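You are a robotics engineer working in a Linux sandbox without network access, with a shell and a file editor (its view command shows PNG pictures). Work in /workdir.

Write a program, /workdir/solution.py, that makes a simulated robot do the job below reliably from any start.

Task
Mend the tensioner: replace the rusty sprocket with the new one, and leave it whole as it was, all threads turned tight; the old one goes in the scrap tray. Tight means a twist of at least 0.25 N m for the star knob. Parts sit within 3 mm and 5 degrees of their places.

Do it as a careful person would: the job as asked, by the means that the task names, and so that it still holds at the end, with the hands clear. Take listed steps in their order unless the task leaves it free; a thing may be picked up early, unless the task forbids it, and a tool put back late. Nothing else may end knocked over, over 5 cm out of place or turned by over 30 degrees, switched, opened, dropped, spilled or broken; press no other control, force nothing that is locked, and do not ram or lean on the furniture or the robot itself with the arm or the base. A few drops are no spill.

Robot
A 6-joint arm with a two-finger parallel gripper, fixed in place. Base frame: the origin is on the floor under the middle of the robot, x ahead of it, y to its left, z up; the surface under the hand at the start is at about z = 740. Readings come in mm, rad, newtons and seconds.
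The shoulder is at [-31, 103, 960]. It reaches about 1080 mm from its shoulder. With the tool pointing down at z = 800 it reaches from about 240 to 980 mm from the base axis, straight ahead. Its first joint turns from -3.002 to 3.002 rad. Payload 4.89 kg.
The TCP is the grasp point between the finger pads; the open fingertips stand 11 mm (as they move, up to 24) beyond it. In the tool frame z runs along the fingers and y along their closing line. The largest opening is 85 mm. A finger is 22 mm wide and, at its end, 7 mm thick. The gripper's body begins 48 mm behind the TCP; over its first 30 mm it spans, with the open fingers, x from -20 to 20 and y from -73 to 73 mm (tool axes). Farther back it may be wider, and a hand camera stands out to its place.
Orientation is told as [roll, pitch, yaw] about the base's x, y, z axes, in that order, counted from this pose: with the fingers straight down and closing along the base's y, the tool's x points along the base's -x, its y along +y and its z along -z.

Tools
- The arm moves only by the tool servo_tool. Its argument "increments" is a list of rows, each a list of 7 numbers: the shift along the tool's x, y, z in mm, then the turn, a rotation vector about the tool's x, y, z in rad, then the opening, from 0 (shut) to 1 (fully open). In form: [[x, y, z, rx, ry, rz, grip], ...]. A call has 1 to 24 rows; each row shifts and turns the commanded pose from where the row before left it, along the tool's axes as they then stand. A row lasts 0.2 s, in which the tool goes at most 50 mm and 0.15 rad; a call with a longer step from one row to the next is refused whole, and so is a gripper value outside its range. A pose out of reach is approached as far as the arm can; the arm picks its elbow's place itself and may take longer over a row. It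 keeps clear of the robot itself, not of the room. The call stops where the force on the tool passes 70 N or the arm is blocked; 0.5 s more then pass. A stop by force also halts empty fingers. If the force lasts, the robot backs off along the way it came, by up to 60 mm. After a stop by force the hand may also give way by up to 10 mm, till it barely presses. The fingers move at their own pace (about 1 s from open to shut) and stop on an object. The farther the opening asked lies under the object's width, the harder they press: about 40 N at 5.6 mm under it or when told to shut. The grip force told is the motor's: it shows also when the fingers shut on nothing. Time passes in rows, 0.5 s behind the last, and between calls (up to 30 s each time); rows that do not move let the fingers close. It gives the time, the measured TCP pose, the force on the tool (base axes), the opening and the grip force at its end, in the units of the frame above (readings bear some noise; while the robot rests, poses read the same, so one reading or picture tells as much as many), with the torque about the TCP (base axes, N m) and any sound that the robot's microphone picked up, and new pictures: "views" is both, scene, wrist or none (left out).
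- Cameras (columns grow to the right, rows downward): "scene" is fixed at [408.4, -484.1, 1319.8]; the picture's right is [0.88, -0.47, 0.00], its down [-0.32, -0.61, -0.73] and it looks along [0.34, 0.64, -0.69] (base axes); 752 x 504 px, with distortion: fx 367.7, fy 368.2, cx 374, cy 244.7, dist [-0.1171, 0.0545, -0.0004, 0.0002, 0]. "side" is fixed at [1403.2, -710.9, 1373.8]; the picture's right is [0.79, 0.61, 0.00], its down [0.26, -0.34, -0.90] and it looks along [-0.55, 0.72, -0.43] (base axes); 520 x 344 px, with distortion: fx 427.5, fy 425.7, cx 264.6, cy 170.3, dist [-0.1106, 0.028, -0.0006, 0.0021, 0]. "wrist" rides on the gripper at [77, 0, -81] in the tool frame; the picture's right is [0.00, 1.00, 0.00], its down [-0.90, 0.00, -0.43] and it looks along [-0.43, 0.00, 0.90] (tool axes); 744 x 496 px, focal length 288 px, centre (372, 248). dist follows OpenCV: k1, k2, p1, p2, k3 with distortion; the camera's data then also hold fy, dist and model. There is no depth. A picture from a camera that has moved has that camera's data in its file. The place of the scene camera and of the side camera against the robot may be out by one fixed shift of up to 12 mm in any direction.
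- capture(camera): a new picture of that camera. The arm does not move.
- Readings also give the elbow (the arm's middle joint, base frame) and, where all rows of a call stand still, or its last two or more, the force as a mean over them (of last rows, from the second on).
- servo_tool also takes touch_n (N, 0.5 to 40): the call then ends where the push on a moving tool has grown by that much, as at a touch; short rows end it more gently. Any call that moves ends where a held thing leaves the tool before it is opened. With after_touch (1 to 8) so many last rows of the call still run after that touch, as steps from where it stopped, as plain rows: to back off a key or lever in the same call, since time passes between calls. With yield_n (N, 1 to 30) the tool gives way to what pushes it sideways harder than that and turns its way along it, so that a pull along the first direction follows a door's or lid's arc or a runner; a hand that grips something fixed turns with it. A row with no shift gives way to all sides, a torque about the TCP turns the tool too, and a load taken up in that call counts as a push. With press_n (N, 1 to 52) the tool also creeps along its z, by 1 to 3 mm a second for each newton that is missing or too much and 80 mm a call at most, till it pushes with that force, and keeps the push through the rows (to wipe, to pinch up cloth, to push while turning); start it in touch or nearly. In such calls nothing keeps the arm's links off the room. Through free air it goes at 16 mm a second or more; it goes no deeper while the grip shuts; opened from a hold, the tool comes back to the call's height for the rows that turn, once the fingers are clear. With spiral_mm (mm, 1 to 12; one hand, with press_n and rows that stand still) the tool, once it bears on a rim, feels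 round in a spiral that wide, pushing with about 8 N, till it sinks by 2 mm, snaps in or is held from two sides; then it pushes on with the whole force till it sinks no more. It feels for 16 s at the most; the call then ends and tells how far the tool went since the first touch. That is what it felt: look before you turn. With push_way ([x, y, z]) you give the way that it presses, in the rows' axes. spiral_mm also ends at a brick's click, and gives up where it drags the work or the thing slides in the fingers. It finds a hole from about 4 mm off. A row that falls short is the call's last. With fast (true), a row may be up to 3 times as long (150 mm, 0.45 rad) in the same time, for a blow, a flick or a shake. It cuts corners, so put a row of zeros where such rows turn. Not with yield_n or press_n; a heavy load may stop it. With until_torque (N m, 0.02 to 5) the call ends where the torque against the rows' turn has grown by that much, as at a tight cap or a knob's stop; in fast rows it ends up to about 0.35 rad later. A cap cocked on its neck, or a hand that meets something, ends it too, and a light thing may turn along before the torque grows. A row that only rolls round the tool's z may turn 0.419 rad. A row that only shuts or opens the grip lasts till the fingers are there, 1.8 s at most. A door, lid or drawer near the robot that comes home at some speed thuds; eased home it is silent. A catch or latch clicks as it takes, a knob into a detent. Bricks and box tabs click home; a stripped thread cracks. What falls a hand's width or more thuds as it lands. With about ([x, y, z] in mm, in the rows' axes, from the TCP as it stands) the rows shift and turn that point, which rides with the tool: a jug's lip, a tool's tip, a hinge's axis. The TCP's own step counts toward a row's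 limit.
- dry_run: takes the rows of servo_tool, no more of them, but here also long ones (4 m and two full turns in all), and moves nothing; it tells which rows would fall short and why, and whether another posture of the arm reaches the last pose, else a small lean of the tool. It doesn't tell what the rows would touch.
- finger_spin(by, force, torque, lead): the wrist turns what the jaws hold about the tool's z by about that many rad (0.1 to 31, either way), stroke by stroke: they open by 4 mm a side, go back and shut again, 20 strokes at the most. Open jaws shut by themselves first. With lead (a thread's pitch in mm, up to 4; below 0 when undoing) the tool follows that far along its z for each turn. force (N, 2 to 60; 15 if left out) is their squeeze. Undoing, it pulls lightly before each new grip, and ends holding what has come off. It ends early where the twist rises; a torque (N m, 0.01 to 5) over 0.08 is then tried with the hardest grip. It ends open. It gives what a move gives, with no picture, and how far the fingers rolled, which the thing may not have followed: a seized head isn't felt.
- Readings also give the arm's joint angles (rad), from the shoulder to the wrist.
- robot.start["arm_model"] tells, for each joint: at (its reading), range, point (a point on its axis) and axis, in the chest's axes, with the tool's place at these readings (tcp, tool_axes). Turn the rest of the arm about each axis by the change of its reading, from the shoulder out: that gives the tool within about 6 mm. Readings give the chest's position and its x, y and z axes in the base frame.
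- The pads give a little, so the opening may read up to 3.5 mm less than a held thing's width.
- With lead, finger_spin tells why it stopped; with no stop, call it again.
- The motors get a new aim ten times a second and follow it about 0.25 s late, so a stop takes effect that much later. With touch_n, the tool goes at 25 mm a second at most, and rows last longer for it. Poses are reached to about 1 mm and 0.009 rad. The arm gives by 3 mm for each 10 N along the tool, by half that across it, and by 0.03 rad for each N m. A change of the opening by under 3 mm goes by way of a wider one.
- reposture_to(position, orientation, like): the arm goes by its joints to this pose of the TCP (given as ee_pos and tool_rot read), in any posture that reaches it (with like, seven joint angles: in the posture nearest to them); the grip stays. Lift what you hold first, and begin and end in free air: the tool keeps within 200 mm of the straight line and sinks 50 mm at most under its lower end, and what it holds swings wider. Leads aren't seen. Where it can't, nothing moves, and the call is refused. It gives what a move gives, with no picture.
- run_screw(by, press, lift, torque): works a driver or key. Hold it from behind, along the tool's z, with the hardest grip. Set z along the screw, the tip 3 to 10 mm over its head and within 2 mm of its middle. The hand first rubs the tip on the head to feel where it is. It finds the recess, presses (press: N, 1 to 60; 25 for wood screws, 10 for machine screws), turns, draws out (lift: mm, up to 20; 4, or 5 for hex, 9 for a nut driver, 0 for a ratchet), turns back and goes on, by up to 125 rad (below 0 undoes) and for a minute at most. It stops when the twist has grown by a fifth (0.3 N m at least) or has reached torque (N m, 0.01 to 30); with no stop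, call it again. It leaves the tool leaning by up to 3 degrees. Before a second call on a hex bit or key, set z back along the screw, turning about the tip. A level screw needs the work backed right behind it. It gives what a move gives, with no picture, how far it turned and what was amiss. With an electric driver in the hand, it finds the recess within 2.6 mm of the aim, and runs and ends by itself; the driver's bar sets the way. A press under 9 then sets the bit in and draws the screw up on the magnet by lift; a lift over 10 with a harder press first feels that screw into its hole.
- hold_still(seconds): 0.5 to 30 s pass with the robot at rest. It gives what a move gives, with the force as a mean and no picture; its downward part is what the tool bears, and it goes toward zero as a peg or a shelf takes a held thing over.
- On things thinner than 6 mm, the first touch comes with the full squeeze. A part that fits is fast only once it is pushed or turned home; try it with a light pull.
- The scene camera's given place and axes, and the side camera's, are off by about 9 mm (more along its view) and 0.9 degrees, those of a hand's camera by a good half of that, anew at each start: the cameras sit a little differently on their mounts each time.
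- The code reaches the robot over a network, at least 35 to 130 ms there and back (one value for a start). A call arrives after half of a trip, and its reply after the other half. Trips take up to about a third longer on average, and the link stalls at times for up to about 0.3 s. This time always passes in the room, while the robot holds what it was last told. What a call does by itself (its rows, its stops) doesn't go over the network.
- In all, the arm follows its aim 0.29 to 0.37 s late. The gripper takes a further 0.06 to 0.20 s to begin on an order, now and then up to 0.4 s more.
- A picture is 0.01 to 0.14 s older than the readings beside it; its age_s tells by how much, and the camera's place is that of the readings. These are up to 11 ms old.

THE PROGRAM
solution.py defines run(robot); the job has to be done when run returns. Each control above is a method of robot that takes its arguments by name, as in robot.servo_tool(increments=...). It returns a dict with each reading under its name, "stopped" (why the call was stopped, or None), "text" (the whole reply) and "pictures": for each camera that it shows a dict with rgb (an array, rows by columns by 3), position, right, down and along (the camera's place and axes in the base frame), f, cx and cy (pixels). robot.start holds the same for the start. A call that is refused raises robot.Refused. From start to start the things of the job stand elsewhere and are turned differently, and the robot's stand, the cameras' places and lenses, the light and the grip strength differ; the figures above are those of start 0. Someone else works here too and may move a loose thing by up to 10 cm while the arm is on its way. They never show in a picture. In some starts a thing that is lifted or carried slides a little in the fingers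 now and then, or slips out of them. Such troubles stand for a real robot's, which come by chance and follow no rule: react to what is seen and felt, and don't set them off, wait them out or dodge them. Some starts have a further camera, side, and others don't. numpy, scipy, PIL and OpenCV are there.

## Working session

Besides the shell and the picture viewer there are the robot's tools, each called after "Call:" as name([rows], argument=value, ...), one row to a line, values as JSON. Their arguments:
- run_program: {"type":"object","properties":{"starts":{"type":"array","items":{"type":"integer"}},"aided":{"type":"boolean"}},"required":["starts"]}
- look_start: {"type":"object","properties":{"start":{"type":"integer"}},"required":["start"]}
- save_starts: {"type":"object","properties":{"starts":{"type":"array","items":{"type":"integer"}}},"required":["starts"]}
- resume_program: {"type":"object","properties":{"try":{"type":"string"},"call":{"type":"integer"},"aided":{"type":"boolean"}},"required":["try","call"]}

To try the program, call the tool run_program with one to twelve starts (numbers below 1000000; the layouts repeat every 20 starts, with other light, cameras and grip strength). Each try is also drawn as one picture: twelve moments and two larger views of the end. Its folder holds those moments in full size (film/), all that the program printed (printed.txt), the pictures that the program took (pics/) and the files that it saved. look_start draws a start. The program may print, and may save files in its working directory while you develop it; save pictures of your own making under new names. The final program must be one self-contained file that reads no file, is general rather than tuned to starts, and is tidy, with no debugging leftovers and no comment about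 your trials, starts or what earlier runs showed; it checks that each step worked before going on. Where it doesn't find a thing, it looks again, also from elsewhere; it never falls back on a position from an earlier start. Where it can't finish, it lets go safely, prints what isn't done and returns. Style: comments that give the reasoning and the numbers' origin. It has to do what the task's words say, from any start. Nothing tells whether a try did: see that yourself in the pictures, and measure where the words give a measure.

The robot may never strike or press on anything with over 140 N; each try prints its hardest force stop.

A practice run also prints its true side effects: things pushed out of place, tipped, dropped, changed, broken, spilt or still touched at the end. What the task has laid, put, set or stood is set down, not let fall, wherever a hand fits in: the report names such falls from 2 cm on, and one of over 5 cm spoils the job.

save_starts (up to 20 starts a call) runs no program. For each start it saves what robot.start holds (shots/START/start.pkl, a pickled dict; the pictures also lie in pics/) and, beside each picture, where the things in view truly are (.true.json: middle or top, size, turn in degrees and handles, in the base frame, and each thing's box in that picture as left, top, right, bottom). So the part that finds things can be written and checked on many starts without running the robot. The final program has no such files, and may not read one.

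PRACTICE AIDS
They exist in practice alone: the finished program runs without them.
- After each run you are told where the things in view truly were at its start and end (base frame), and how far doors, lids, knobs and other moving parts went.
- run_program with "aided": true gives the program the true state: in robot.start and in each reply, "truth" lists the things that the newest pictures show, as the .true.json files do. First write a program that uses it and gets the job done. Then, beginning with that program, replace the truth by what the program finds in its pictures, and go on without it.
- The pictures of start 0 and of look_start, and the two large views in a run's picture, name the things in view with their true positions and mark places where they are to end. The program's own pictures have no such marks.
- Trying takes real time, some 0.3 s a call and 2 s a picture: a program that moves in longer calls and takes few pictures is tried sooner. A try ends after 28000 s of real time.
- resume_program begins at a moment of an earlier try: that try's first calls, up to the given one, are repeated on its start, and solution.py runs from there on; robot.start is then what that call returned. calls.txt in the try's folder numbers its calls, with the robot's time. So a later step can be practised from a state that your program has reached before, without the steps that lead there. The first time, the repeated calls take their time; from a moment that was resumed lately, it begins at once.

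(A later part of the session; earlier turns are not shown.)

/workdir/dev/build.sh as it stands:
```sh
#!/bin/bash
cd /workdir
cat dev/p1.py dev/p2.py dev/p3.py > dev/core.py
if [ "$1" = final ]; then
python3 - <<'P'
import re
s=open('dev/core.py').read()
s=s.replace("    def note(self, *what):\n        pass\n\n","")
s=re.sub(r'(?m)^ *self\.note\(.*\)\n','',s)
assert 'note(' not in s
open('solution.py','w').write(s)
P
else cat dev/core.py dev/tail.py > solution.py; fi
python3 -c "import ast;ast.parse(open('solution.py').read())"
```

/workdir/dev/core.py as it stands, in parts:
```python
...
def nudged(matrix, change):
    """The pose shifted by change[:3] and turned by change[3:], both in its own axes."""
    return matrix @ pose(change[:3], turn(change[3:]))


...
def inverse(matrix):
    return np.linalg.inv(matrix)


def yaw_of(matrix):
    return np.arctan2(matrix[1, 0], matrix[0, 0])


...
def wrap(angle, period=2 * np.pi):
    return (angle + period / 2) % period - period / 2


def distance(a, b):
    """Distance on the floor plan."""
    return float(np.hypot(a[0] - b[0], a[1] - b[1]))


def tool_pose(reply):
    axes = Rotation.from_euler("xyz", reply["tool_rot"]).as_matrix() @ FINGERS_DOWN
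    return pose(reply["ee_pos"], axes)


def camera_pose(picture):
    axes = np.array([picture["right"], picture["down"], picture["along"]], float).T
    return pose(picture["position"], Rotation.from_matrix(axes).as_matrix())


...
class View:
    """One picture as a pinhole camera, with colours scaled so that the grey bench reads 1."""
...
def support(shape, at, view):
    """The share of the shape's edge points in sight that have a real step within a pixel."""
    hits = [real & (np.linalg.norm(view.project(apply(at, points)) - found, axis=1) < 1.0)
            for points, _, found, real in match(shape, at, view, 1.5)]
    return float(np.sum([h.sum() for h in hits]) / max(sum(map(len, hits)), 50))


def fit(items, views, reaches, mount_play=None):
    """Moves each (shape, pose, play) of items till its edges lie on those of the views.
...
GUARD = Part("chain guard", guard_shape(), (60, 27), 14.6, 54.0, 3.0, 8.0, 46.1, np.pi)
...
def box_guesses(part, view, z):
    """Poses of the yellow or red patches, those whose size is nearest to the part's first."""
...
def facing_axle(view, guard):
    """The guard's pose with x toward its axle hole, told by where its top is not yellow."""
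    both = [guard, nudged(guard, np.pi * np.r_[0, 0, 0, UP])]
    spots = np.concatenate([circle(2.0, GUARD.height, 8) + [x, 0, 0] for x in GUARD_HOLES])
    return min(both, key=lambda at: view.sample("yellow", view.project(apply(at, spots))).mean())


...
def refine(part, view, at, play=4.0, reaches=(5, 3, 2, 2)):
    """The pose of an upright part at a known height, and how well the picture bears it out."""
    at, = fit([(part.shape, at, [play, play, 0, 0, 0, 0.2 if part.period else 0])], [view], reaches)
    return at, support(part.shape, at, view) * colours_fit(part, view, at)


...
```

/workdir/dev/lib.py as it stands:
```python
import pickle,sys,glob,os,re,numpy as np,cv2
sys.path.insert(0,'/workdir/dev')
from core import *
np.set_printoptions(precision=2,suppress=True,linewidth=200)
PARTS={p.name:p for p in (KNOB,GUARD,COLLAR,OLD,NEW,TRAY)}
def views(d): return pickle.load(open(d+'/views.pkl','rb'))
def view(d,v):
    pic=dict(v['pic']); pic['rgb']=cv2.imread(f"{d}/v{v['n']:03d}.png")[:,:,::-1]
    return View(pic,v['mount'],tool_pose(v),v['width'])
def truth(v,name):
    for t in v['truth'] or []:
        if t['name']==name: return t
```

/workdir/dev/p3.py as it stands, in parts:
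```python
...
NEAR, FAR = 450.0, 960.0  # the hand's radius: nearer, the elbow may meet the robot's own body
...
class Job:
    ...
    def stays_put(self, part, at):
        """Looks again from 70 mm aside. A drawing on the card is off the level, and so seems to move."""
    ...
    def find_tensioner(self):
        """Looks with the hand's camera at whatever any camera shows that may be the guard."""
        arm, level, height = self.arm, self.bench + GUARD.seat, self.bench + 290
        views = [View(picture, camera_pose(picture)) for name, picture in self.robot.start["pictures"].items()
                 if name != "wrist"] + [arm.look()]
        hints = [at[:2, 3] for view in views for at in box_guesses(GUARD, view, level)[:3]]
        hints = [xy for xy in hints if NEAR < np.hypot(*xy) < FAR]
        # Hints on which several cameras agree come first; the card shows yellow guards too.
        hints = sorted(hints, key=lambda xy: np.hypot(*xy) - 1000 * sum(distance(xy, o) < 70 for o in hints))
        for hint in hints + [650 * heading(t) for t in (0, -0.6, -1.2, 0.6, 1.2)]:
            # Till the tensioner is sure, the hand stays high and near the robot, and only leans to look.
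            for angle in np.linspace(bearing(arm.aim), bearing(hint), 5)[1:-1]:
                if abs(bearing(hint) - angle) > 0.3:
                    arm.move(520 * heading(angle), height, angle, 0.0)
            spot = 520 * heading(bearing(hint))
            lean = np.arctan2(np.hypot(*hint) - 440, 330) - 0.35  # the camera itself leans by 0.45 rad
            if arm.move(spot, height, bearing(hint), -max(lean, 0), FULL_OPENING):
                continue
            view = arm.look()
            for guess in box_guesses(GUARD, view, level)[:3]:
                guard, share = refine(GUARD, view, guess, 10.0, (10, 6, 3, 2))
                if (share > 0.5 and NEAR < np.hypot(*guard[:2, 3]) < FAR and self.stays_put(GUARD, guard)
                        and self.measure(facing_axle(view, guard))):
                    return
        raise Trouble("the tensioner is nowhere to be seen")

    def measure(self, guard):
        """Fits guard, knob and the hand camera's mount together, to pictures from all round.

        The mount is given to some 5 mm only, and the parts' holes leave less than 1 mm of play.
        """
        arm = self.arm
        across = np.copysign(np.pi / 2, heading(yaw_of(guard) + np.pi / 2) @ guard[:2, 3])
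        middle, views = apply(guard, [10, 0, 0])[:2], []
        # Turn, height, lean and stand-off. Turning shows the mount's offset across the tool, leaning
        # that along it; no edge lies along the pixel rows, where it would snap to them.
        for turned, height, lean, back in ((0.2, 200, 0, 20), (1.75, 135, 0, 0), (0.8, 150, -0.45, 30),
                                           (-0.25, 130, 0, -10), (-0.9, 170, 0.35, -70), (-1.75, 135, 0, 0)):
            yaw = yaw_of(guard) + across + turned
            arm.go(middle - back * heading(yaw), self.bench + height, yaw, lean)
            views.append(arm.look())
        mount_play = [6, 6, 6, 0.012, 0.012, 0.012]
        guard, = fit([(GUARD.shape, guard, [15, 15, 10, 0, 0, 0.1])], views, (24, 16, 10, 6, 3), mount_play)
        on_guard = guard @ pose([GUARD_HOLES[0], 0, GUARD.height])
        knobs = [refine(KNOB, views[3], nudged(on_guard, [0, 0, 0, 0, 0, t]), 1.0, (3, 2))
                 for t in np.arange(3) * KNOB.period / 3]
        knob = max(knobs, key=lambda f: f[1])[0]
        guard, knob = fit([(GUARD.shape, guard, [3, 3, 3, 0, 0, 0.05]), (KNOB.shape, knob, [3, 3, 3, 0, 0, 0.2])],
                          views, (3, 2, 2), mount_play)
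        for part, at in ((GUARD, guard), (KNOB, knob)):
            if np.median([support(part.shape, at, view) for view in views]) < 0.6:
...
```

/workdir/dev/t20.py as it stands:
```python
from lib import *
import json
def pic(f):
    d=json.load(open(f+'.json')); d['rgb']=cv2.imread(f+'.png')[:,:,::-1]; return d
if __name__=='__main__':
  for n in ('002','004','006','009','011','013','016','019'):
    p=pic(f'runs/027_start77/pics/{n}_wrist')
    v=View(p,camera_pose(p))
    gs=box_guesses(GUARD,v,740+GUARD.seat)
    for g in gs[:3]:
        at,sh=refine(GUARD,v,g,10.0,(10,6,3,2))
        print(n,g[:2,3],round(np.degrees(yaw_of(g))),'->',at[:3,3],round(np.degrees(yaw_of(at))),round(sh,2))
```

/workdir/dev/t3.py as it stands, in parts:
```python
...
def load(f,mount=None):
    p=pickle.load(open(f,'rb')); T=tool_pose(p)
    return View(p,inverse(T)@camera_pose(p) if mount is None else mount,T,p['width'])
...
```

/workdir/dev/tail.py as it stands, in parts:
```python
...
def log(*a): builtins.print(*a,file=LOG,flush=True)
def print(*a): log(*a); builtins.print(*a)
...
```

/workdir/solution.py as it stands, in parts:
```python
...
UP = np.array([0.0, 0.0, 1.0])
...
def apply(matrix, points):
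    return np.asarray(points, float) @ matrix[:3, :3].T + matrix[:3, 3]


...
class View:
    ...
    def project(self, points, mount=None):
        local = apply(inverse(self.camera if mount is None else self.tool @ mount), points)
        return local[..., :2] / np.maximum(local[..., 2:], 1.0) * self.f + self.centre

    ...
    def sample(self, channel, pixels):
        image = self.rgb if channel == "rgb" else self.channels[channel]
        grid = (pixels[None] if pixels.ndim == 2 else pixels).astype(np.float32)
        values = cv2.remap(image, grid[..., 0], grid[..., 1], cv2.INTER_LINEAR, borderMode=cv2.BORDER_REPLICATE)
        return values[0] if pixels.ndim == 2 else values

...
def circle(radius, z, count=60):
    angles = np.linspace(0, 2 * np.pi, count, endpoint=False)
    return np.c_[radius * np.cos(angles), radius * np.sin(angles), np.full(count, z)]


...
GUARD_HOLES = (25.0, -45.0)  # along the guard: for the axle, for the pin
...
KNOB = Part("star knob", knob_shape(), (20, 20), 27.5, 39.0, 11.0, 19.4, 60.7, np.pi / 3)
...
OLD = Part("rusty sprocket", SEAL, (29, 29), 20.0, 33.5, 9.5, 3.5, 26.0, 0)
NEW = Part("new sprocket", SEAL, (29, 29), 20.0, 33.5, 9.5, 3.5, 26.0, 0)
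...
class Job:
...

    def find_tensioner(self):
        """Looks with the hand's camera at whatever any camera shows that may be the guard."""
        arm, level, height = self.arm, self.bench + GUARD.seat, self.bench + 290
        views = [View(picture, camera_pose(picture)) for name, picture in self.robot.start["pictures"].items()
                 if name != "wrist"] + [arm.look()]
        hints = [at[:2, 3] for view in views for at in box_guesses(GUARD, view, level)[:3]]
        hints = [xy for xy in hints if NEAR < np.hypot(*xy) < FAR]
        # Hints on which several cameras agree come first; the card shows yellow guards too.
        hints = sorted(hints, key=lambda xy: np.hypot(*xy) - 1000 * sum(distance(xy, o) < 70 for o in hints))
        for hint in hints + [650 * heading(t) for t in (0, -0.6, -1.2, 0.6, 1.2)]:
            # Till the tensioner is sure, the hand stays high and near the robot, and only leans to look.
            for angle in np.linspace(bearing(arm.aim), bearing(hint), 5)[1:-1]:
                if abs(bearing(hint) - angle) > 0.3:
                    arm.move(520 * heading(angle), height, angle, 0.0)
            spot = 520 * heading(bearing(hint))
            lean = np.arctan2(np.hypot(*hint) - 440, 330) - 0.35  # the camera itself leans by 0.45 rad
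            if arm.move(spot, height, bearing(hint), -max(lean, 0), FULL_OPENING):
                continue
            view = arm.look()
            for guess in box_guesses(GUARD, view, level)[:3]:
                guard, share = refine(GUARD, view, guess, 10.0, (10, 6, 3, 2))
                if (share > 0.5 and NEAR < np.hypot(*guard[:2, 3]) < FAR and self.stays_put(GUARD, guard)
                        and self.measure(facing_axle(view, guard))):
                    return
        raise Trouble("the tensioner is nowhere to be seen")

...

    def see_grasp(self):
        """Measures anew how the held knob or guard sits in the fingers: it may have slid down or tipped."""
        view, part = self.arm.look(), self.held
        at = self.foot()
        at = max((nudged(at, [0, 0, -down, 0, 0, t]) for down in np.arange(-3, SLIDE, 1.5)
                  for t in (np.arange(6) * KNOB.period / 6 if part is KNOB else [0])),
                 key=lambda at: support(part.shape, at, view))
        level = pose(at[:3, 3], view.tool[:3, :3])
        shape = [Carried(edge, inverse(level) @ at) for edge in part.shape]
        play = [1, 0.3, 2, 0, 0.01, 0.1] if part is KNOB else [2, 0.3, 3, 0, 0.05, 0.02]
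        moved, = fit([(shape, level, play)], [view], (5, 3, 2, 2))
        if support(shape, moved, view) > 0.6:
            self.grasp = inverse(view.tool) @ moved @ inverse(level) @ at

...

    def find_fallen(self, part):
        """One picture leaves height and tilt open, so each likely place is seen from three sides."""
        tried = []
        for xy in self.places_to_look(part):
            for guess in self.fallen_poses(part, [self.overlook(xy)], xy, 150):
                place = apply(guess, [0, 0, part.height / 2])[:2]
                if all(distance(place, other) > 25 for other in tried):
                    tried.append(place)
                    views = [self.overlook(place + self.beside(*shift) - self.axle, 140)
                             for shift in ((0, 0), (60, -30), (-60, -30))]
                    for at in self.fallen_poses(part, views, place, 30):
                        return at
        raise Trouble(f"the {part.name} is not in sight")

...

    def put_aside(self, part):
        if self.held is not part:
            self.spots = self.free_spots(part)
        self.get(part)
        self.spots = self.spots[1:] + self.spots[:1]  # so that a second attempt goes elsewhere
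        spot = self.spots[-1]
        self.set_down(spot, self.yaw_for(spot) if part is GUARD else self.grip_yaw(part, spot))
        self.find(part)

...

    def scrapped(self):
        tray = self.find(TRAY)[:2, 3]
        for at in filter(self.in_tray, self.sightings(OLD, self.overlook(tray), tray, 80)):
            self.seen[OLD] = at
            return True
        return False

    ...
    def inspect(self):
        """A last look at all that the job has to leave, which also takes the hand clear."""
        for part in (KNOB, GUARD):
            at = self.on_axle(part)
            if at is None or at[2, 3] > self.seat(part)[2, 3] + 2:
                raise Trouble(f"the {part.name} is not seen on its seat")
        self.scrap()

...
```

View /workdir/v/m.png

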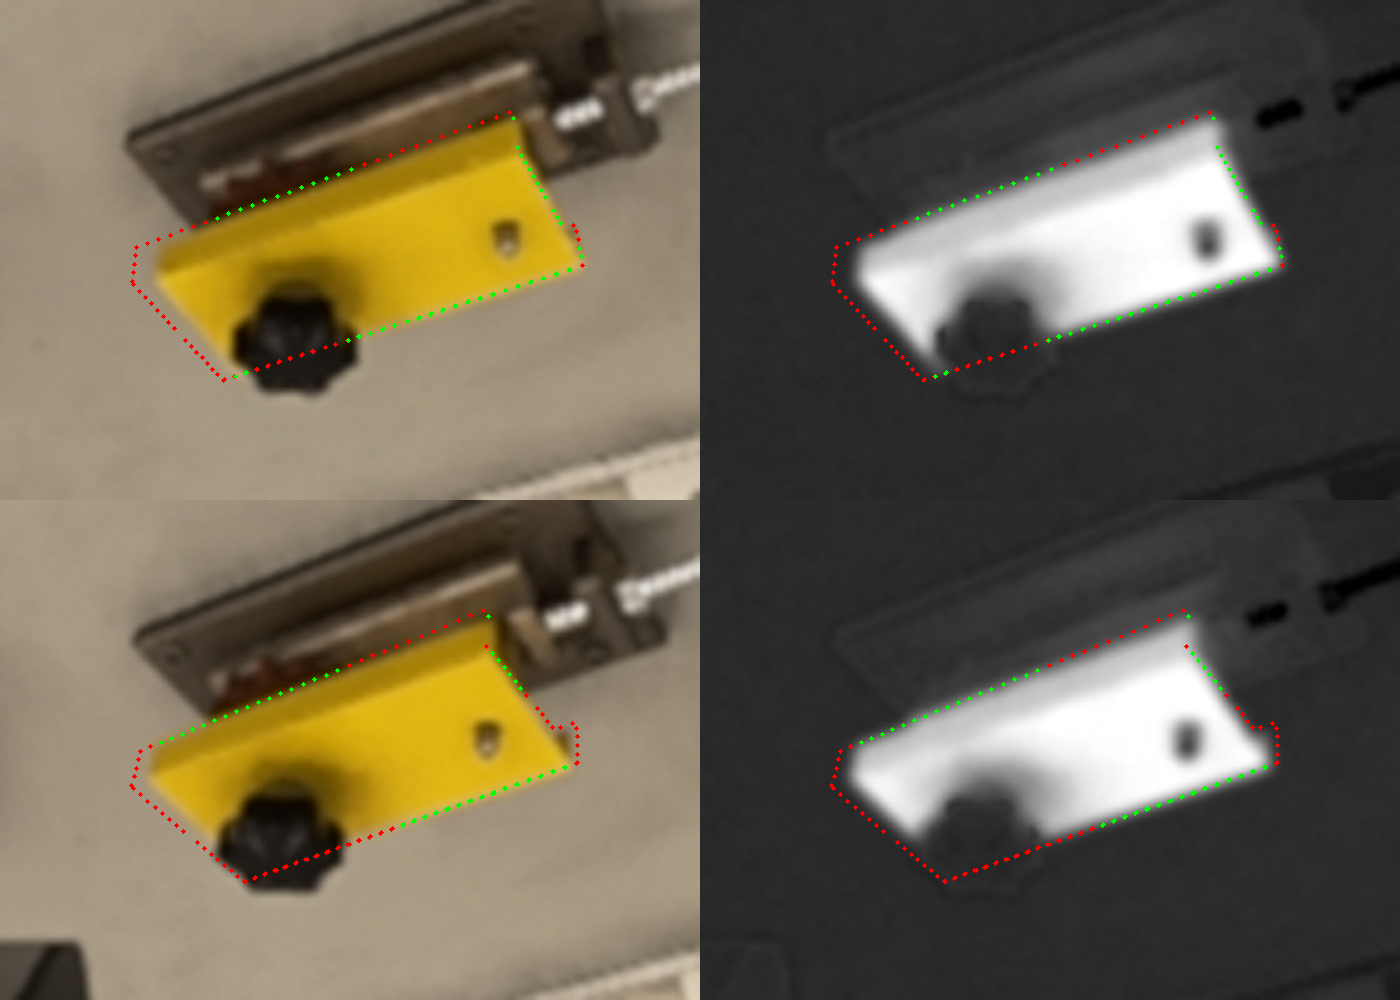

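```bash
cd /workdir && cat > dev/t22.py <<'P'
from t20 import *
import core
st=pickle.load(open('shots/0/start.pkl','rb')) if os.path.exists('shots/0/start.pkl') else None
NOM=inverse(tool_pose(st))@camera_pose(st['pictures']['wrist'])
def wrist(d): return [f[:-4] for f in sorted(glob.glob(d+'/pics/*_wrist.png'))]
def mk(f,mount=NOM):
    p=pic(f); return View(p,mount,camera_pose(p)@inverse(NOM),85.0)
def six(d):
    fs=wrist(d)[:30]
    T=[camera_pose(json.load(open(f+'.json')))@inverse(NOM) for f in fs]
    for k in range(len(fs)-6):
        if np.abs(np.array([t[2,3] for t in T[k:k+6]])-740-[200,135,150,130,170,135]).max()<4: return fs[k-2:k],fs[k:k+6]
    return None,None
if __name__=='__main__':
  print(NOM)
  res={}
  for d in sorted(glob.glob('runs/02[567]_start*')):
    two,fs=six(d)
    if not fs: print(d,'none'); continue
    v=mk(two[0]); g=box_guesses(GUARD,v,740+GUARD.seat)
    cand=[refine(GUARD,v,x,10.0,(10,6,3,2)) for x in g[:3]]
    guard,sh=next(c for c in cand if c[1]>0.45)
    free=[fit([(GUARD.shape,x,[10,10,15,0,0,0.2])],[v],(10,6,3,2))[0] for x in g[:3]]
    vs=[mk(f) for f in fs]
    mp=[6,6,6,.012,.012,.012]
    G,=fit([(GUARD.shape,guard,[15,15,10,0,0,0.1])],vs,(24,16,10,6,3,2),mp)
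    e=inverse(NOM)@vs[0].mount
    res[d]=(G,vs[0].mount)
    print(d[5:],'share',round(sh,2),'free',[(round(support(GUARD.shape,a,v),2),round(a[2,3]-786)) for a in free],'mount',e[:3,3],np.degrees(Rotation.from_matrix(e[:3,:3]).as_rotvec()),'z',round(G[2,3],1),flush=True)
  pickle.dump(res,open('v/mounts.pkl','wb'))
P
python3 dev/t22.py
```

```text
[[  0.    -0.9   -0.43  77.4 ]
 [  1.    -0.     0.    -0.35]
 [ -0.    -0.43   0.9  -82.  ]
 [  0.     0.     0.     1.  ]]
025_start48 share 0.58 free [(0.79, -9), (0.0, 0), (0.59, -160)] mount [-1.51 -0.54 -8.91] [-0.19  0.53  0.52] z 785.7
025_start49 share 0.82 free [(0.84, -2), (0.56, -172), (0.66, -108)] mount [-0.19  3.27 -1.34] [ 0.1  -0.13  0.74] z 786.3
025_start50 share 0.8 free [(0.84, -1), (0.59, -188), (0.63, -254)] mount [ 3.12 -1.52 -2.59] [ 0.06 -0.31  0.25] z 786.1
025_start51 share 0.67 free [(0.82, -7), (0.44, -57), (0.9, -54)] mount [-4.99  0.25 -0.95] [-0.81 -0.24  0.07] z 786.2
025_start52 share 0.88 free [(0.89, 1), (0.57, -212), (0.79, -131)] mount [-0.25 -2.18  0.53] [-0.08  0.04 -0.02] z 786.2
025_start53 share 0.57 free [(0.85, 12), (0.6, -162), (0.93, -93)] mount [ 0.19 -3.45 13.39] [-0.25  0.21  0.28] z 786.6
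025_start54 share 0.52 free [(0.83, -11), (0.6, -232)] mount [-2.44  2.55 -8.21] [-0.34  0.12 -0.24] z 785.9
025_start55 share 0.6 free [(0.79, -7), (0.63, -201), (0.71, -109)] mount [-0.64  1.19 -3.3 ] [-0.44  0.33 -0.05] z 785.4
025_start56 share 0.83 free [(0.92, -4), (0.66, -281), (0.27, -262)] mount [ 3.18 -2.76 -4.01] [-0.45  0.    0.1 ] z 786.0
025_start57 share 0.78 free [(0.82, -4), (0.48, -33), (0.68, -63)] mount [-1.27  0.71 -0.81] [-0.26  0.42 -0.14] z 786.2
025_start58 share 0.71 free [(0.84, -5), (0.55, -220), (0.83, -142)] mount [-4.65  3.2  -3.63] [-0.22 -0.1   0.17] z 786.7
025_start59 share 0.82 free [(0.84, -1), (0.38, -11), (0.65, -64)] mount [-1.39  1.52 -2.02] [ 0.06 -0.19 -0.09] z 786.7
026_start55 share 0.59 free [(0.81, -7), (0.4, -156), (0.71, -110)] mount [-0.57  0.88 -3.47] [-0.54  0.32 -0.22] z 785.6
026_start60 share 0.77 free [(0.75, 1), (0.49, -53), (0.43, -69)] mount [-2.84  5.99  6.85] [ 0.06  0.71 -1.03] z 785.8
026_start61 share 0.86 free [(0.89, 3), (0.64, -234), (0.67, -105)] mount [-8.46  1.88  4.57] [-0.08 -0.14  0.02] z 786.6
026_start62 share 0.84 free [(0.83, 0), (0.35, -18), (0.75, -291)] mount [-4.42  3.56  3.88] [-0.07  0.54 -1.04] z 786.6
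026_start63 share 0.82 free [(0.86, -2), (0.0, 0), (0.2, -197)] mount [ 2.01 -0.11 -3.8 ] [ 0.38  0.46 -0.2 ] z 786.1
026_start64 share 0.74 free [(0.81, 6), (0.62, -211), (0.84, -125)] mount [-2.32  4.44 11.51] [-0.14 -0.21 -0.15] z 786.2
026_start65 share 0.66 free [(0.82, -7), (0.44, -45), (0.0, 0)] mount [  3.31  -7.7  -12.63] [-0.42 -0.26  0.09] z 786.2
026_start66 share 0.6 free [(0.91, 9), (0.26, -181), (0.61, -446)] mount [ 2.12 -1.51  9.69] [-0.19  0.2   0.54] z 786.2
026_start67 share 0.78 free [(0.95, 7), (0.75, -327), (0.68, -219)] mount [ 5.09 -3.24  4.98] [ 0.22  0.03 -0.13] z 785.9
026_start68 share 0.54 free [(0.79, 10), (0.72, -94), (0.79, -120)] mount [ 7.16  3.8  15.08] [ 0.36 -0.57 -0.01] z 786.3
026_start69 share 0.65 free [(0.0, 0), (0.86, 8), (0.56, -152)] mount [ 0.47 -5.66  8.84] [-0.36  0.04  0.04] z 785.9
026_start70 share 0.5 free [(0.83, 13), (0.0, 0), (0.5, -133)] mount [-3.58 -2.92 12.77] [ 0.2  -0.3   0.16] z 785.6
027_start71 share 0.5 free [(0.82, -13), (0.67, -73), (0.4, -52)] mount [  1.22   2.55 -11.4 ] [-0.72  0.5   0.14] z 786.2
027_start72 share 0.91 free [(0.88, 1), (0.65, -235), (0.25, 15)] mount [ 2.32 -1.86  0.45] [-0.33  0.16  0.05] z 786.4
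027_start73 share 0.88 free [(0.84, 4), (0.54, -163), (0.27, -260)] mount [ 2.46 -3.2   4.22] [-0.21  0.27 -0.3 ] z 786.0
027_start74 share 0.64 free [(0.82, -7), (0.62, -295), (0.72, -188)] mount [ 7.3   2.43 -2.36] [-0.67  0.32  0.18] z 786.3
027_start75 share 0.81 free [(0.82, -1), (0.6, -190), (0.4, -142)] mount [-1.18 -3.43 -3.17] [-0.01 -0.11 -0.08] z 786.1
027_start76 share 0.65 free [(0.83, 8), (0.63, -231), (0.6, -117)] mount [-3.28 -2.37  8.84] [-0.22  0.24 -0.  ] z 786.0
runs/027_start77 none
027_start78 share 0.7 free [(0.83, 7), (0.57, -171), (0.73, -107)] mount [-3.15 -4.48  5.41] [0.08 0.49 0.36] z 785.9
027_start79 share 0.87 free [(0.86, 0), (0.33, -128), (0.49, -120)] mount [ 2.23 -4.03 -1.77] [-0.15 -0.36 -0.07] z 786.7
027_start80 share 0.8 free [(0.79, 2), (0.48, -45), (0.46, -21)] mount [ 1.98 -4.51 -1.29] [-0.02  0.13  0.03] z 785.5
027_start81 share 0.64 free [(0.87, -9), (0.38, -204), (0.54, -121)] mount [  1.53  -2.42 -11.92] [-0.2  -0.01 -0.12] z 786.4
027_start82 share 0.82 free [(0.84, 2), (0.44, -14), (0.8, 14)] mount [-2.7  -6.26 -2.51] [-0.03  0.43 -0.16] z 786.9
```

```bash
cd /workdir && python3 - <<'P'
s=open('dev/p3.py').read()
def rep(a,b):
    global s
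    assert s.count(a)==1,(a,s.count(a))
    s=s.replace(a,b)
rep("""                guard, share = refine(GUARD, view, guess, 10.0, (10, 6, 3, 2))
                if (share > 0.5 and NEAR < np.hypot(*guard[:2, 3]) < FAR and self.stays_put(GUARD, guard)
                        and self.measure(facing_axle(view, guard))):
                    return
""","""                # The camera's given place is least sure along its view, so the height is fitted too.
                guard, = fit([(GUARD.shape, guess, [10, 10, 15, 0, 0, 0.2])], [view], (14, 9, 5, 3, 2))
                in_reach = abs(guard[2, 3] - level) < 40 and NEAR < np.hypot(*guard[:2, 3]) < FAR
                if (in_reach and support(GUARD.shape, guard, view) > 0.5 and self.stays_put(GUARD, guard)
                        and self.measure(facing_axle(view, guard))):
                    return
""")
open('dev/p3.py','w').write(s)
P
dev/build.sh final
cat > dev/t23.py <<'P'
from t22 import *
import time
res=pickle.load(open('v/mounts.pkl','rb'))
variant=sys.argv[1]; scale=float(sys.argv[2]); part=int(sys.argv[3]) if len(sys.argv)>3 else 0
rng=np.random.default_rng(1)
bad=0;n=0
for i,(d,(G,M)) in enumerate(res.items()):
    e=rng.normal(size=6)*[3.5,3.5,7.5,.007,.007,.007]*scale
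    e[2]=np.copysign(10*scale,e[2])
    if i%2!=part: continue
    two,fs=six(d)
    given=nudged(M,e)
    v=mk(two[0],given); level=740+GUARD.seat
    out='no first'
    t0=time.process_time()
    for guess in box_guesses(GUARD,v,level)[:3]:
        guard,=fit([(GUARD.shape,guess,[10,10,15,0,0,0.2])],[v],(14,9,5,3,2))
        if abs(guard[2,3]-level)<40 and support(GUARD.shape,guard,v)>0.5:
            again,share=refine(GUARD,mk(two[1],given),guard)
            out=f'first {support(GUARD.shape,guard,v):.2f} dz {guard[2,3]-level:.0f} stay {share:.2f} {distance(again[:2,3],guard[:2,3]):.1f}'
            if not(share>0.45 and distance(again[:2,3],guard[:2,3])<4): continue
            guard=facing_axle(v,guard)
            vs=[mk(f,given) for f in fs]
            mp=[5,5,10,.012,.012,.012]
            reaches={'a':(24,16,10,6,3),'b':(48,32,20,12,6,3),'c':(40,40,24,14,8,4,3)}[variant]
            g2,=fit([(GUARD.shape,guard,[15,15,15,0,0,0.1])],vs,reaches,mp)
            err=np.linalg.norm(g2[:3,3]-G[:3,3])
            out+=f' -> err {err:.1f} facing {np.degrees(wrap(yaw_of(g2)-yaw_of(facing_axle(vs[3],g2)))):.0f}'+(' OK' if err<1.5 else '')
            break
    n+=1; bad+=not out.endswith('OK')
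    if not out.endswith('OK') or len(sys.argv)>4: print(d[5:],e[:3],np.degrees(e[3:]),out,round(time.process_time()-t0,1),flush=True)
print(variant,scale,'bad',bad,'of',n)
P
(python3 dev/t23.py a 2.5 0 v > v/a0.txt &  python3 dev/t23.py a 2.5 1 > v/a1.txt; wait); cat v/a0.txt v/a1.txt
```

```text
025_start48 [ 3.02  7.19 25.  ] [-1.31  0.91  0.45] first 0.79 dz -6 stay 0.81 0.7 -> err 0.0 facing 0 OK 1.7
025_start50 [ -6.44  -1.43 -25.  ] [ 0.6   0.04 -0.29] first 0.83 dz 16 stay 0.86 0.5 -> err 0.0 facing 0 OK 1.5
025_start52 [-23.72 -16.53 -25.  ] [-0.42  0.21  0.22] first 0.88 dz 14 stay 0.90 0.1 -> err 0.0 facing 0 OK 1.4
025_start54 [ -4.5  -14.42  25.  ] [ 0.11 -1.23 -0.69] first 0.79 dz -29 stay 0.75 0.9 -> err 0.0 facing 0 OK 1.5
025_start56 [ 5.2  7.8 25. ] [-0.82  0.73 -0.5 ] first 0.89 dz -15 stay 0.93 1.5 -> err 1.2 facing 0 OK 1.6
025_start58 [  0.47   2.39 -25.  ] [-1.11  0.2  -0.47] first 0.81 dz 28 stay 0.86 0.5 -> err 0.1 facing 0 OK 1.2
026_start55 [-7.09  6.58 25.  ] [ 0.9  -0.35 -1.49] first 0.79 dz -20 stay 0.84 2.8 -> err 0.1 facing 0 OK 1.5
026_start61 [  7.73   5.95 -25.  ] [-0.    0.45  0.47] first 0.89 dz 25 stay 0.93 0.1 -> err 0.0 facing 0 OK 1.5
026_start63 [ -1.21   0.29 -25.  ] [ 0.33 -0.65  0.86] first 0.86 dz 19 stay 0.88 1.6 -> err 0.1 facing 0 OK 1.3
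026_start65 [ 15.34  -0.97 -25.  ] [ 0.14 -0.19  0.85] first 0.82 dz 16 stay 0.84 0.9 -> err 0.1 facing 0 OK 1.0
026_start67 [ 13.33 -13.34 -25.  ] [ 0.62  2.55 -1.  ] first 0.95 dz 15 stay 0.78 2.2 -> err 0.1 facing 0 OK 1.7
026_start69 [ -3.55   2.43 -25.  ] [-0.85 -0.32 -0.95] first 0.84 dz 24 stay 0.80 1.3 -> err 0.0 facing 0 OK 1.7
027_start71 [  4.48  -3.68 -25.  ] [ 0.43  0.28 -1.16] first 0.81 dz 7 stay 0.79 1.3 -> err 0.0 facing 0 OK 1.4
027_start73 [-10.29   1.4  -25.  ] [-0.    0.9  -0.24] first 0.84 dz 20 stay 0.88 0.6 -> err 0.0 facing 0 OK 1.6
027_start75 [ -5.18  -1.1  -25.  ] [ 0.11 -0.03  0.17] first 0.82 dz 18 stay 0.81 0.1 -> err 0.0 facing 0 OK 1.6
027_start78 [  4.31   1.41 -25.  ] [ 2.88  0.88 -1.14] first 0.86 dz 6 stay 0.81 2.2 -> err 0.0 facing 0 OK 1.5
027_start80 [  8.42 -23.72  25.  ] [-1.62  1.11  0.17] first 0.77 dz -25 stay 0.75 0.3 -> err 0.1 facing 0 OK 1.2
027_start82 [ -5.89  -0.21 -25.  ] [ 1.87 -0.97 -0.3 ] first 0.85 dz 6 stay 0.81 0.7 -> err 0.0 facing 0 OK 1.1
a 2.5 bad 0 of 18
a 2.5 bad 0 of 17
```

```bash
cd /workdir && python3 - <<'P'
s=open('dev/p3.py').read()
def rep(a,b):
    global s
    assert s.count(a)==1,(a,s.count(a))
    s=s.replace(a,b)
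rep("mount_play = [6, 6, 6, 0.012, 0.012, 0.012]","mount_play = [5, 5, 10, 0.012, 0.012, 0.012]")
rep("[15, 15, 10, 0, 0, 0.1])], views","[15, 15, 15, 0, 0, 0.1])], views")
rep("The mount is given to some 5 mm only, and the parts' holes leave less than 1 mm of play.","The mount is given to some 5 mm only, less well along the view, and the parts' holes leave\n        under 1 mm of play.")
open('dev/p3.py','w').write(s)
P
cat dev/tail.py
```

```text
# ======== development wrapper (not part of the final program)
import pickle, traceback, inspect, time, builtins
np.set_printoptions(precision=2,suppress=True,linewidth=200)
LOG=open('log.txt','w')
def log(*a): builtins.print(*a,file=LOG,flush=True)
def print(*a): log(*a); builtins.print(*a)
class Spy:
    def __init__(s,robot):
        s.r=robot; s.start=robot.start; s.Refused=robot.Refused; s.n=0; s.last=robot.start; s.job=None; s.views=[]
    def who(s):
        return '>'.join(f.function for f in inspect.stack(0)[2:][::-1] if f.function not in ('send','picture','look','go','run','do','_run','attempt','call','<module>','<listcomp>','main','_run_module_as_main','_run_code','move','travel'))[-70:]
    def __getattr__(s,name):
        f=getattr(s.r,name)
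        def call(**kw):
            rep=f(**kw); s.n+=1
            if name=='capture':
                pic={k:v for k,v in rep['pictures'][kw['camera']].items() if k!='rgb'}
                j=s.job
                s.views.append(dict(n=s.n,who=s.who(),pic=pic,cam=kw['camera'],ee_pos=s.last['ee_pos'],tool_rot=s.last['tool_rot'],width=s.last['gripper_width'],truth=rep.get('truth'),
                    mount=j and j.arm.mount,frame=j and j.frame,held=j and j.held and j.held.name,grasp=j and j.grasp,seen=j and {p.name:a for p,a in j.seen.items()},
                    stack=j and [p.name for p in j.stack],bench=j and j.bench,ahead=j and j.ahead))
                cv2.imwrite(f'v{s.n:03d}.png',rep['pictures'][kw['camera']]['rgb'][:,:,::-1],[cv2.IMWRITE_PNG_COMPRESSION,3])
                log(f'#{s.n} PIC',s.who())
            elif 'ee_pos' in rep:
                s.last=rep
                extra=[l for l in rep['text'].split('\n') if not l.startswith(('clock','ee_pos','tool_rot','force','mean force','moment','gripper_w','grip_f','joint','elbow','chest','stopped','strokes'))]
                log(f'#{s.n} {rep["clock"]}',s.who()[-40:],rep['ee_pos'],rep['tool_rot'],'F',rep['force'],'Mz',rep['moment'][2],'w',rep['gripper_width'],rep['grip_force'],(rep['stopped'] or '').replace('the force on the tool changed by as much as was asked','touch').split('; the commanded')[0][:200],extra or '')
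            return rep
        return call
Job.note=lambda s,*w: log('NOTE',*w)
_init=Job.__init__
def _init2(s,robot):
    _init(s,robot); robot.job=s
Job.__init__=_init2
_measure=Job.measure
def _measure2(s,g):
    ok=_measure(s,g)
    if ok:
        y=np.round(yaw_of(s.frame)/(np.pi/4))*np.pi/4; uv=turn(-y*UP)@s.frame[:3,3]
        log('NOTE frame err u,v,z,deg',wrap(uv[:2],10),round(s.bench-740,2),round(np.degrees(yaw_of(s.frame)-y),2),'mount',s.arm.mount[:3,3])
    else: log('NOTE measure failed')
    return ok
Job.measure=_measure2
_run=run
def run(robot):
    spy=Spy(robot)
    try: _run(spy)
    except Exception: print('CRASH',traceback.format_exc()[-600:])
    pickle.dump(spy.views,open('views.pkl','wb'))
```

```bash
cd /workdir && cat > dev/x3.py <<'P'

# ======== margins
def _who(): return '>'.join(f.function for f in inspect.stack(0)[2:][::-1] if f.function in ('find_tensioner','measure','find','pick_up','scrapped','scrap','stays_put','find_fallen','on_axle','see_grasp','put_aside'))
_refine=refine
def refine(part,view,at,*a):
    r=_refine(part,view,at,*a)
    extra=''
    if part in (OLD,NEW):
        c=np.median(view.sample("rgb", view.project(apply(r[0], circle(20.5, 7.0)))), axis=0); extra=f'{c[0]/c[1]:.2f} {c[0]/c[2]:.2f}'
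    if part is KNOB: extra=f'{np.median(view.sample("dark", view.project(apply(r[0], circle(7.0,KNOB.height))))):.2f}'
    log('REF',part.name.replace(' ','_'),_who(),f'{r[0][0,3]:.1f} {r[0][1,3]:.1f} {r[0][2,3]:.1f} {support(part.shape,r[0],view):.2f} {r[1]:.2f}',extra)
    return r
_support=support
def support(shape,at,view):
    s=_support(shape,at,view)
    f=inspect.stack(0)[1].function
    if f in ('measure','find_tensioner'): log('SUP',f,'knob' if shape is KNOB.shape else 'guard',round(s,2),at[:3,3])
    return s
_facing=facing_axle
def facing_axle(view,guard):
    both = [guard, nudged(guard, np.pi * np.r_[0, 0, 0, UP])]
    spots = np.concatenate([circle(2.0, GUARD.height, 8) + [x, 0, 0] for x in GUARD_HOLES])
    log('FACE',_who(),*sorted(round(float(view.sample("yellow", view.project(apply(at, spots))).mean()),2) for at in both))
    return _facing(view,guard)
_fs=Job.free_spots
def _fs2(s,part):
    r=_fs(s,part); log('SPOTS',part.name,[apply(inverse(s.frame),a[:3,3])[:2].round() for a in r]); return r
Job.free_spots=_fs2
P
dev/build.sh; cat dev/x3.py >> solution.py; python3 -c "import ast;ast.parse(open('solution.py').read())"
```

```text
(no output)
```

Call:
run_program(starts=[77,83,84,85,86,87,88,89,90,91,92,93])

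```text
start 77: the program ran to its end; ended at 907 s after 343 calls; force stops 0; side effects: none; picture: runs/028_start77/film.png
truly, at the start (base frame, mm): new sprocket middle [510.0, -373.0, 750.0], turned -113.0 degrees; chain guard middle [670.0, -325.0, 793.0], turned -90.0 degrees; star knob middle [670.0, -350.0, 814.0], turned -90.0 degrees; rusty sprocket middle [670.0, -350.0, 776.0], turned -90.0 degrees; scrap top [595.0, -540.0, 744.0], turned -130.0 degrees
truly, at the end (base frame, mm): new sprocket middle [670.0, -350.0, 776.0], turned -113.0 degrees; chain guard middle [670.0, -325.0, 793.0], turned -90.0 degrees; star knob middle [670.0, -350.0, 814.0], turned 121.0 degrees; rusty sprocket middle [596.0, -540.0, 754.0], turned -90.0 degrees; scrap top [595.0, -540.0, 744.0], turned -129.0 degrees; scrap tray middle [595.0, -540.0, 755.0], turned -129.0 degrees; leaflet middle [981.0, -405.0, 873.0], turned -89.0 degrees
The new sprocket is on, the knob took 0.45 N m, and the rusty sprocket is in the tray.

start 83: the program ran to its end; ended at 869 s after 313 calls; force stops 0; side effects: none; picture: runs/028_start83/film.png
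truly, at the start (base frame, mm): new sprocket middle [387.0, 562.0, 750.0], turned 120.0 degrees; chain guard middle [275.0, 570.0, 793.0], turned 0.0 degrees; star knob middle [300.0, 570.0, 814.0], turned 0.0 degrees; rusty sprocket middle [300.0, 570.0, 776.0], turned 0.0 degrees; scrap top [509.0, 575.0, 744.0], turned -174.0 degrees
truly, at the end (base frame, mm): new sprocket middle [300.0, 570.0, 776.0], turned 180.0 degrees; chain guard middle [275.0, 570.0, 793.0], turned 0.0 degrees; star knob middle [300.0, 570.0, 814.0], turned -27.0 degrees; rusty sprocket middle [510.0, 575.0, 754.0], turned 0.0 degrees; scrap top [509.0, 575.0, 744.0], turned -174.0 degrees; scrap tray middle [509.0, 575.0, 755.0], turned -174.0 degrees; leaflet middle [290.0, 776.0, 873.0], turned 0.0 degrees
The new sprocket is on, the knob took 0.46 N m, and the rusty sprocket is in the tray.

start 84: the program ran to its end; ended at 916 s after 333 calls; force stops 0; side effects: none; picture: runs/028_start84/film.png
truly, at the start (base frame, mm): new sprocket middle [780.0, 135.0, 750.0], turned 89.0 degrees; chain guard middle [633.0, 173.0, 793.0], turned -45.0 degrees; star knob middle [651.0, 156.0, 814.0], turned -45.0 degrees; rusty sprocket middle [651.0, 155.0, 776.0], turned -45.0 degrees; scrap top [856.0, -7.0, 744.0], turned -45.0 degrees; leaflet middle [811.0, 354.0, 873.0], turned -49.0 degrees
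truly, at the end (base frame, mm): new sprocket middle [650.0, 156.0, 776.0], turned 89.0 degrees; chain guard middle [633.0, 173.0, 793.0], turned -45.0 degrees; star knob middle [651.0, 156.0, 814.0], turned 104.0 degrees; rusty sprocket middle [854.0, -9.0, 754.0], turned -45.0 degrees; scrap top [856.0, -7.0, 744.0], turned -45.0 degrees; scrap tray middle [856.0, -7.0, 755.0], turned -45.0 degrees; leaflet middle [811.0, 354.0, 873.0], turned -49.0 degrees
Trouble: the spacer collar has left the fingers.
The new sprocket is on, the knob took 0.46 N m, and the rusty sprocket is in the tray.

start 85: the program ran to its end; ended at 880 s after 311 calls; force stops 0; side effects: none; picture: runs/028_start85/film.png
truly, at the start (base frame, mm): new sprocket middle [472.0, -499.0, 750.0], turned 94.0 degrees; chain guard middle [570.0, -425.0, 793.0], turned -90.0 degrees; star knob middle [570.0, -450.0, 814.0], turned -90.0 degrees; rusty sprocket middle [570.0, -450.0, 776.0], turned -90.0 degrees; scrap top [651.0, -623.0, 744.0], turned -7.0 degrees
truly, at the end (base frame, mm): new sprocket middle [570.0, -450.0, 776.0], turned 94.0 degrees; chain guard middle [570.0, -425.0, 793.0], turned -90.0 degrees; star knob middle [570.0, -450.0, 814.0], turned -118.0 degrees; rusty sprocket middle [653.0, -623.0, 754.0], turned -90.0 degrees; scrap top [651.0, -623.0, 744.0], turned -7.0 degrees; scrap tray middle [651.0, -623.0, 755.0], turned -7.0 degrees; leaflet middle [899.0, -386.0, 873.0], turned -83.0 degrees
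The new sprocket is on, the knob took 0.42 N m, and the rusty sprocket is in the tray.

start 86: the program ran to its end; ended at 875 s after 329 calls; force stops 0; side effects: none; picture: runs/028_start86/film.png
truly, at the start (base frame, mm): new sprocket middle [612.0, -282.0, 750.0], turned -31.0 degrees; chain guard middle [520.0, -275.0, 793.0], turned -90.0 degrees; star knob middle [520.0, -300.0, 814.0], turned -90.0 degrees; rusty sprocket middle [520.0, -301.0, 776.0], turned -90.0 degrees; scrap top [550.0, -560.0, 744.0], turned -90.0 degrees; leaflet middle [784.0, -365.0, 873.0], turned -89.0 degrees
truly, at the end (base frame, mm): new sprocket middle [520.0, -300.0, 776.0], turned -30.0 degrees; chain guard middle [520.0, -276.0, 793.0], turned -90.0 degrees; star knob middle [520.0, -300.0, 814.0], turned 65.0 degrees; rusty sprocket middle [548.0, -560.0, 754.0], turned -90.0 degrees; scrap top [550.0, -560.0, 744.0], turned -90.0 degrees; scrap tray middle [550.0, -560.0, 755.0], turned -90.0 degrees; leaflet middle [784.0, -365.0, 873.0], turned -89.0 degrees
The new sprocket is on, the knob took 0.45 N m, and the rusty sprocket is in the tray.

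start 87: the program ran to its end; ended at 822 s after 306 calls; force stops 0; side effects: none; picture: runs/028_start87/film.png
truly, at the start (base frame, mm): new sprocket middle [577.0, 29.0, 750.0], turned -110.0 degrees; chain guard middle [527.0, 209.0, 793.0], turned -45.0 degrees; star knob middle [544.0, 191.0, 814.0], turned -45.0 degrees; rusty sprocket middle [545.0, 191.0, 776.0], turned -45.0 degrees; scrap top [750.0, 28.0, 744.0], turned -45.0 degrees; scrap tray middle [750.0, 28.0, 755.0], turned -45.0 degrees
truly, at the end (base frame, mm): new sprocket middle [544.0, 190.0, 776.0], turned -110.0 degrees; chain guard middle [527.0, 209.0, 793.0], turned -45.0 degrees; star knob middle [544.0, 191.0, 814.0], turned -13.0 degrees; rusty sprocket middle [750.0, 28.0, 754.0], turned -45.0 degrees; scrap top [750.0, 28.0, 744.0], turned -45.0 degrees; scrap tray middle [750.0, 28.0, 755.0], turned -45.0 degrees; leaflet middle [652.0, 385.0, 873.0], turned -47.0 degrees
The new sprocket is on, the knob took 0.50 N m, and the rusty sprocket is in the tray.

start 88: the program ran to its end; ended at 1550 s after 662 calls; force stops 0; side effects: none; picture: runs/028_start88/film.png
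truly, at the start (base frame, mm): new sprocket middle [842.0, 36.0, 750.0], turned -94.0 degrees; chain guard middle [704.0, 103.0, 793.0], turned -45.0 degrees; star knob middle [721.0, 85.0, 814.0], turned -45.0 degrees; rusty sprocket middle [722.0, 85.0, 776.0], turned -45.0 degrees; scrap top [926.0, -78.0, 744.0], turned -45.0 degrees
truly, at the end (base frame, mm): new sprocket middle [721.0, 84.0, 776.0], turned -95.0 degrees; chain guard middle [703.0, 103.0, 793.0], turned -45.0 degrees; star knob middle [721.0, 85.0, 814.0], turned 47.0 degrees; rusty sprocket middle [928.0, -77.0, 754.0], turned -45.0 degrees; scrap top [926.0, -78.0, 744.0], turned -45.0 degrees; scrap tray middle [926.0, -78.0, 755.0], turned -45.0 degrees
Trouble: the star knob has left the fingers.
Trouble: the star knob has left the fingers.
Trouble: the star knob has left the fingers.
Trouble: the star knob cannot be gripped where it is seen.
Trouble: the star knob cannot be gripped where it is seen.
Trouble: the chain guard has left the fingers.
The new sprocket is on, the knob took 0.48 N m, and the rusty sprocket is in the tray.

start 89: the program ran to its end; ended at 909 s after 346 calls; force stops 0; side effects: none; picture: runs/028_start89/film.png
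truly, at the start (base frame, mm): new sprocket middle [537.0, -398.0, 750.0], turned -41.0 degrees; chain guard middle [620.0, -275.0, 793.0], turned -90.0 degrees; star knob middle [620.0, -300.0, 814.0], turned -90.0 degrees; rusty sprocket middle [620.0, -300.0, 776.0], turned -90.0 degrees; scrap top [650.0, -560.0, 744.0], turned -90.0 degrees
truly, at the end (base frame, mm): new sprocket middle [620.0, -301.0, 776.0], turned -41.0 degrees; chain guard middle [620.0, -275.0, 793.0], turned -90.0 degrees; star knob middle [620.0, -300.0, 814.0], turned 64.0 degrees; rusty sprocket middle [649.0, -560.0, 754.0], turned -90.0 degrees; scrap top [650.0, -560.0, 744.0], turned -90.0 degrees; scrap tray middle [650.0, -560.0, 755.0], turned -90.0 degrees; leaflet middle [872.0, -369.0, 873.0], turned -99.0 degrees
The new sprocket is on, the knob took 0.56 N m, and the rusty sprocket is in the tray.

start 90: the program ran to its end; ended at 930 s after 320 calls; force stops 0; side effects: none; picture: runs/028_start90/film.png
truly, at the start (base frame, mm): new sprocket middle [799.0, 199.0, 750.0], turned -115.0 degrees; chain guard middle [633.0, 173.0, 793.0], turned -45.0 degrees; star knob middle [651.0, 156.0, 814.0], turned -45.0 degrees; rusty sprocket middle [651.0, 155.0, 776.0], turned -45.0 degrees; scrap top [755.0, 33.0, 744.0], turned 90.0 degrees
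truly, at the end (base frame, mm): new sprocket middle [651.0, 155.0, 776.0], turned -115.0 degrees; chain guard middle [632.0, 173.0, 793.0], turned -45.0 degrees; star knob middle [651.0, 156.0, 814.0], turned -140.0 degrees; rusty sprocket middle [756.0, 34.0, 754.0], turned -45.0 degrees; scrap top [755.0, 33.0, 744.0], turned 90.0 degrees; scrap tray middle [755.0, 33.0, 755.0], turned 90.0 degrees; leaflet middle [834.0, 426.0, 873.0], turned -44.0 degrees
The new sprocket is on, the knob took 0.52 N m, and the rusty sprocket is in the tray.

start 91: the program ran to its end; ended at 859 s after 311 calls; force stops 0; side effects: none; picture: runs/028_start91/film.png
truly, at the start (base frame, mm): new sprocket middle [889.0, 183.0, 750.0], turned -48.0 degrees; chain guard middle [704.0, 103.0, 793.0], turned -45.0 degrees; star knob middle [721.0, 85.0, 814.0], turned -45.0 degrees; rusty sprocket middle [722.0, 85.0, 776.0], turned -45.0 degrees; scrap top [892.0, -29.0, 744.0], turned 90.0 degrees; scrap tray middle [892.0, -29.0, 755.0], turned 90.0 degrees
truly, at the end (base frame, mm): new sprocket middle [722.0, 84.0, 776.0], turned -47.0 degrees; chain guard middle [704.0, 102.0, 793.0], turned -45.0 degrees; star knob middle [721.0, 85.0, 814.0], turned 110.0 degrees; rusty sprocket middle [893.0, -30.0, 754.0], turned -45.0 degrees; scrap top [892.0, -29.0, 744.0], turned 90.0 degrees; scrap tray middle [892.0, -29.0, 755.0], turned 90.0 degrees; leaflet middle [1024.0, 296.0, 873.0], turned -45.0 degrees
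The new sprocket is on, the knob took 0.50 N m, and the rusty sprocket is in the tray.

start 92: the program ran to its end; ended at 825 s after 292 calls; force stops 0; side effects: none; picture: runs/028_start92/film.png
truly, at the start (base frame, mm): new sprocket middle [732.0, 116.0, 750.0], turned -15.0 degrees; chain guard middle [597.0, 138.0, 793.0], turned -45.0 degrees; star knob middle [615.0, 120.0, 814.0], turned -45.0 degrees; rusty sprocket middle [615.0, 120.0, 776.0], turned -45.0 degrees; scrap top [820.0, -42.0, 744.0], turned -45.0 degrees; scrap tray middle [820.0, -42.0, 755.0], turned -45.0 degrees
truly, at the end (base frame, mm): new sprocket middle [616.0, 120.0, 776.0], turned -15.0 degrees; chain guard middle [598.0, 138.0, 793.0], turned -45.0 degrees; star knob middle [615.0, 120.0, 814.0], turned -14.0 degrees; rusty sprocket middle [821.0, -42.0, 754.0], turned -45.0 degrees; scrap top [820.0, -42.0, 744.0], turned -45.0 degrees; scrap tray middle [820.0, -42.0, 755.0], turned -45.0 degrees; leaflet middle [772.0, 359.0, 873.0], turned -45.0 degrees
The new sprocket is on, the knob took 0.49 N m, and the rusty sprocket is in the tray.

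start 93: the program ran to its end; ended at 921 s after 349 calls; force stops 0; side effects: none; picture: runs/028_start93/film.png
truly, at the start (base frame, mm): new sprocket middle [721.0, -351.0, 750.0], turned -42.0 degrees; chain guard middle [570.0, -275.0, 793.0], turned -90.0 degrees; star knob middle [570.0, -300.0, 814.0], turned -90.0 degrees; rusty sprocket middle [570.0, -301.0, 776.0], turned -90.0 degrees; scrap top [582.0, -504.0, 744.0], turned -12.0 degrees
truly, at the end (base frame, mm): new sprocket middle [570.0, -301.0, 776.0], turned -42.0 degrees; chain guard middle [570.0, -276.0, 793.0], turned -89.0 degrees; star knob middle [570.0, -300.0, 814.0], turned 120.0 degrees; rusty sprocket middle [580.0, -506.0, 754.0], turned -90.0 degrees; scrap top [582.0, -504.0, 744.0], turned -12.0 degrees; scrap tray middle [582.0, -504.0, 755.0], turned -12.0 degrees; leaflet middle [905.0, -262.0, 873.0], turned -90.0 degrees
The new sprocket is on, the knob took 0.49 N m, and the rusty sprocket is in the tray.
```

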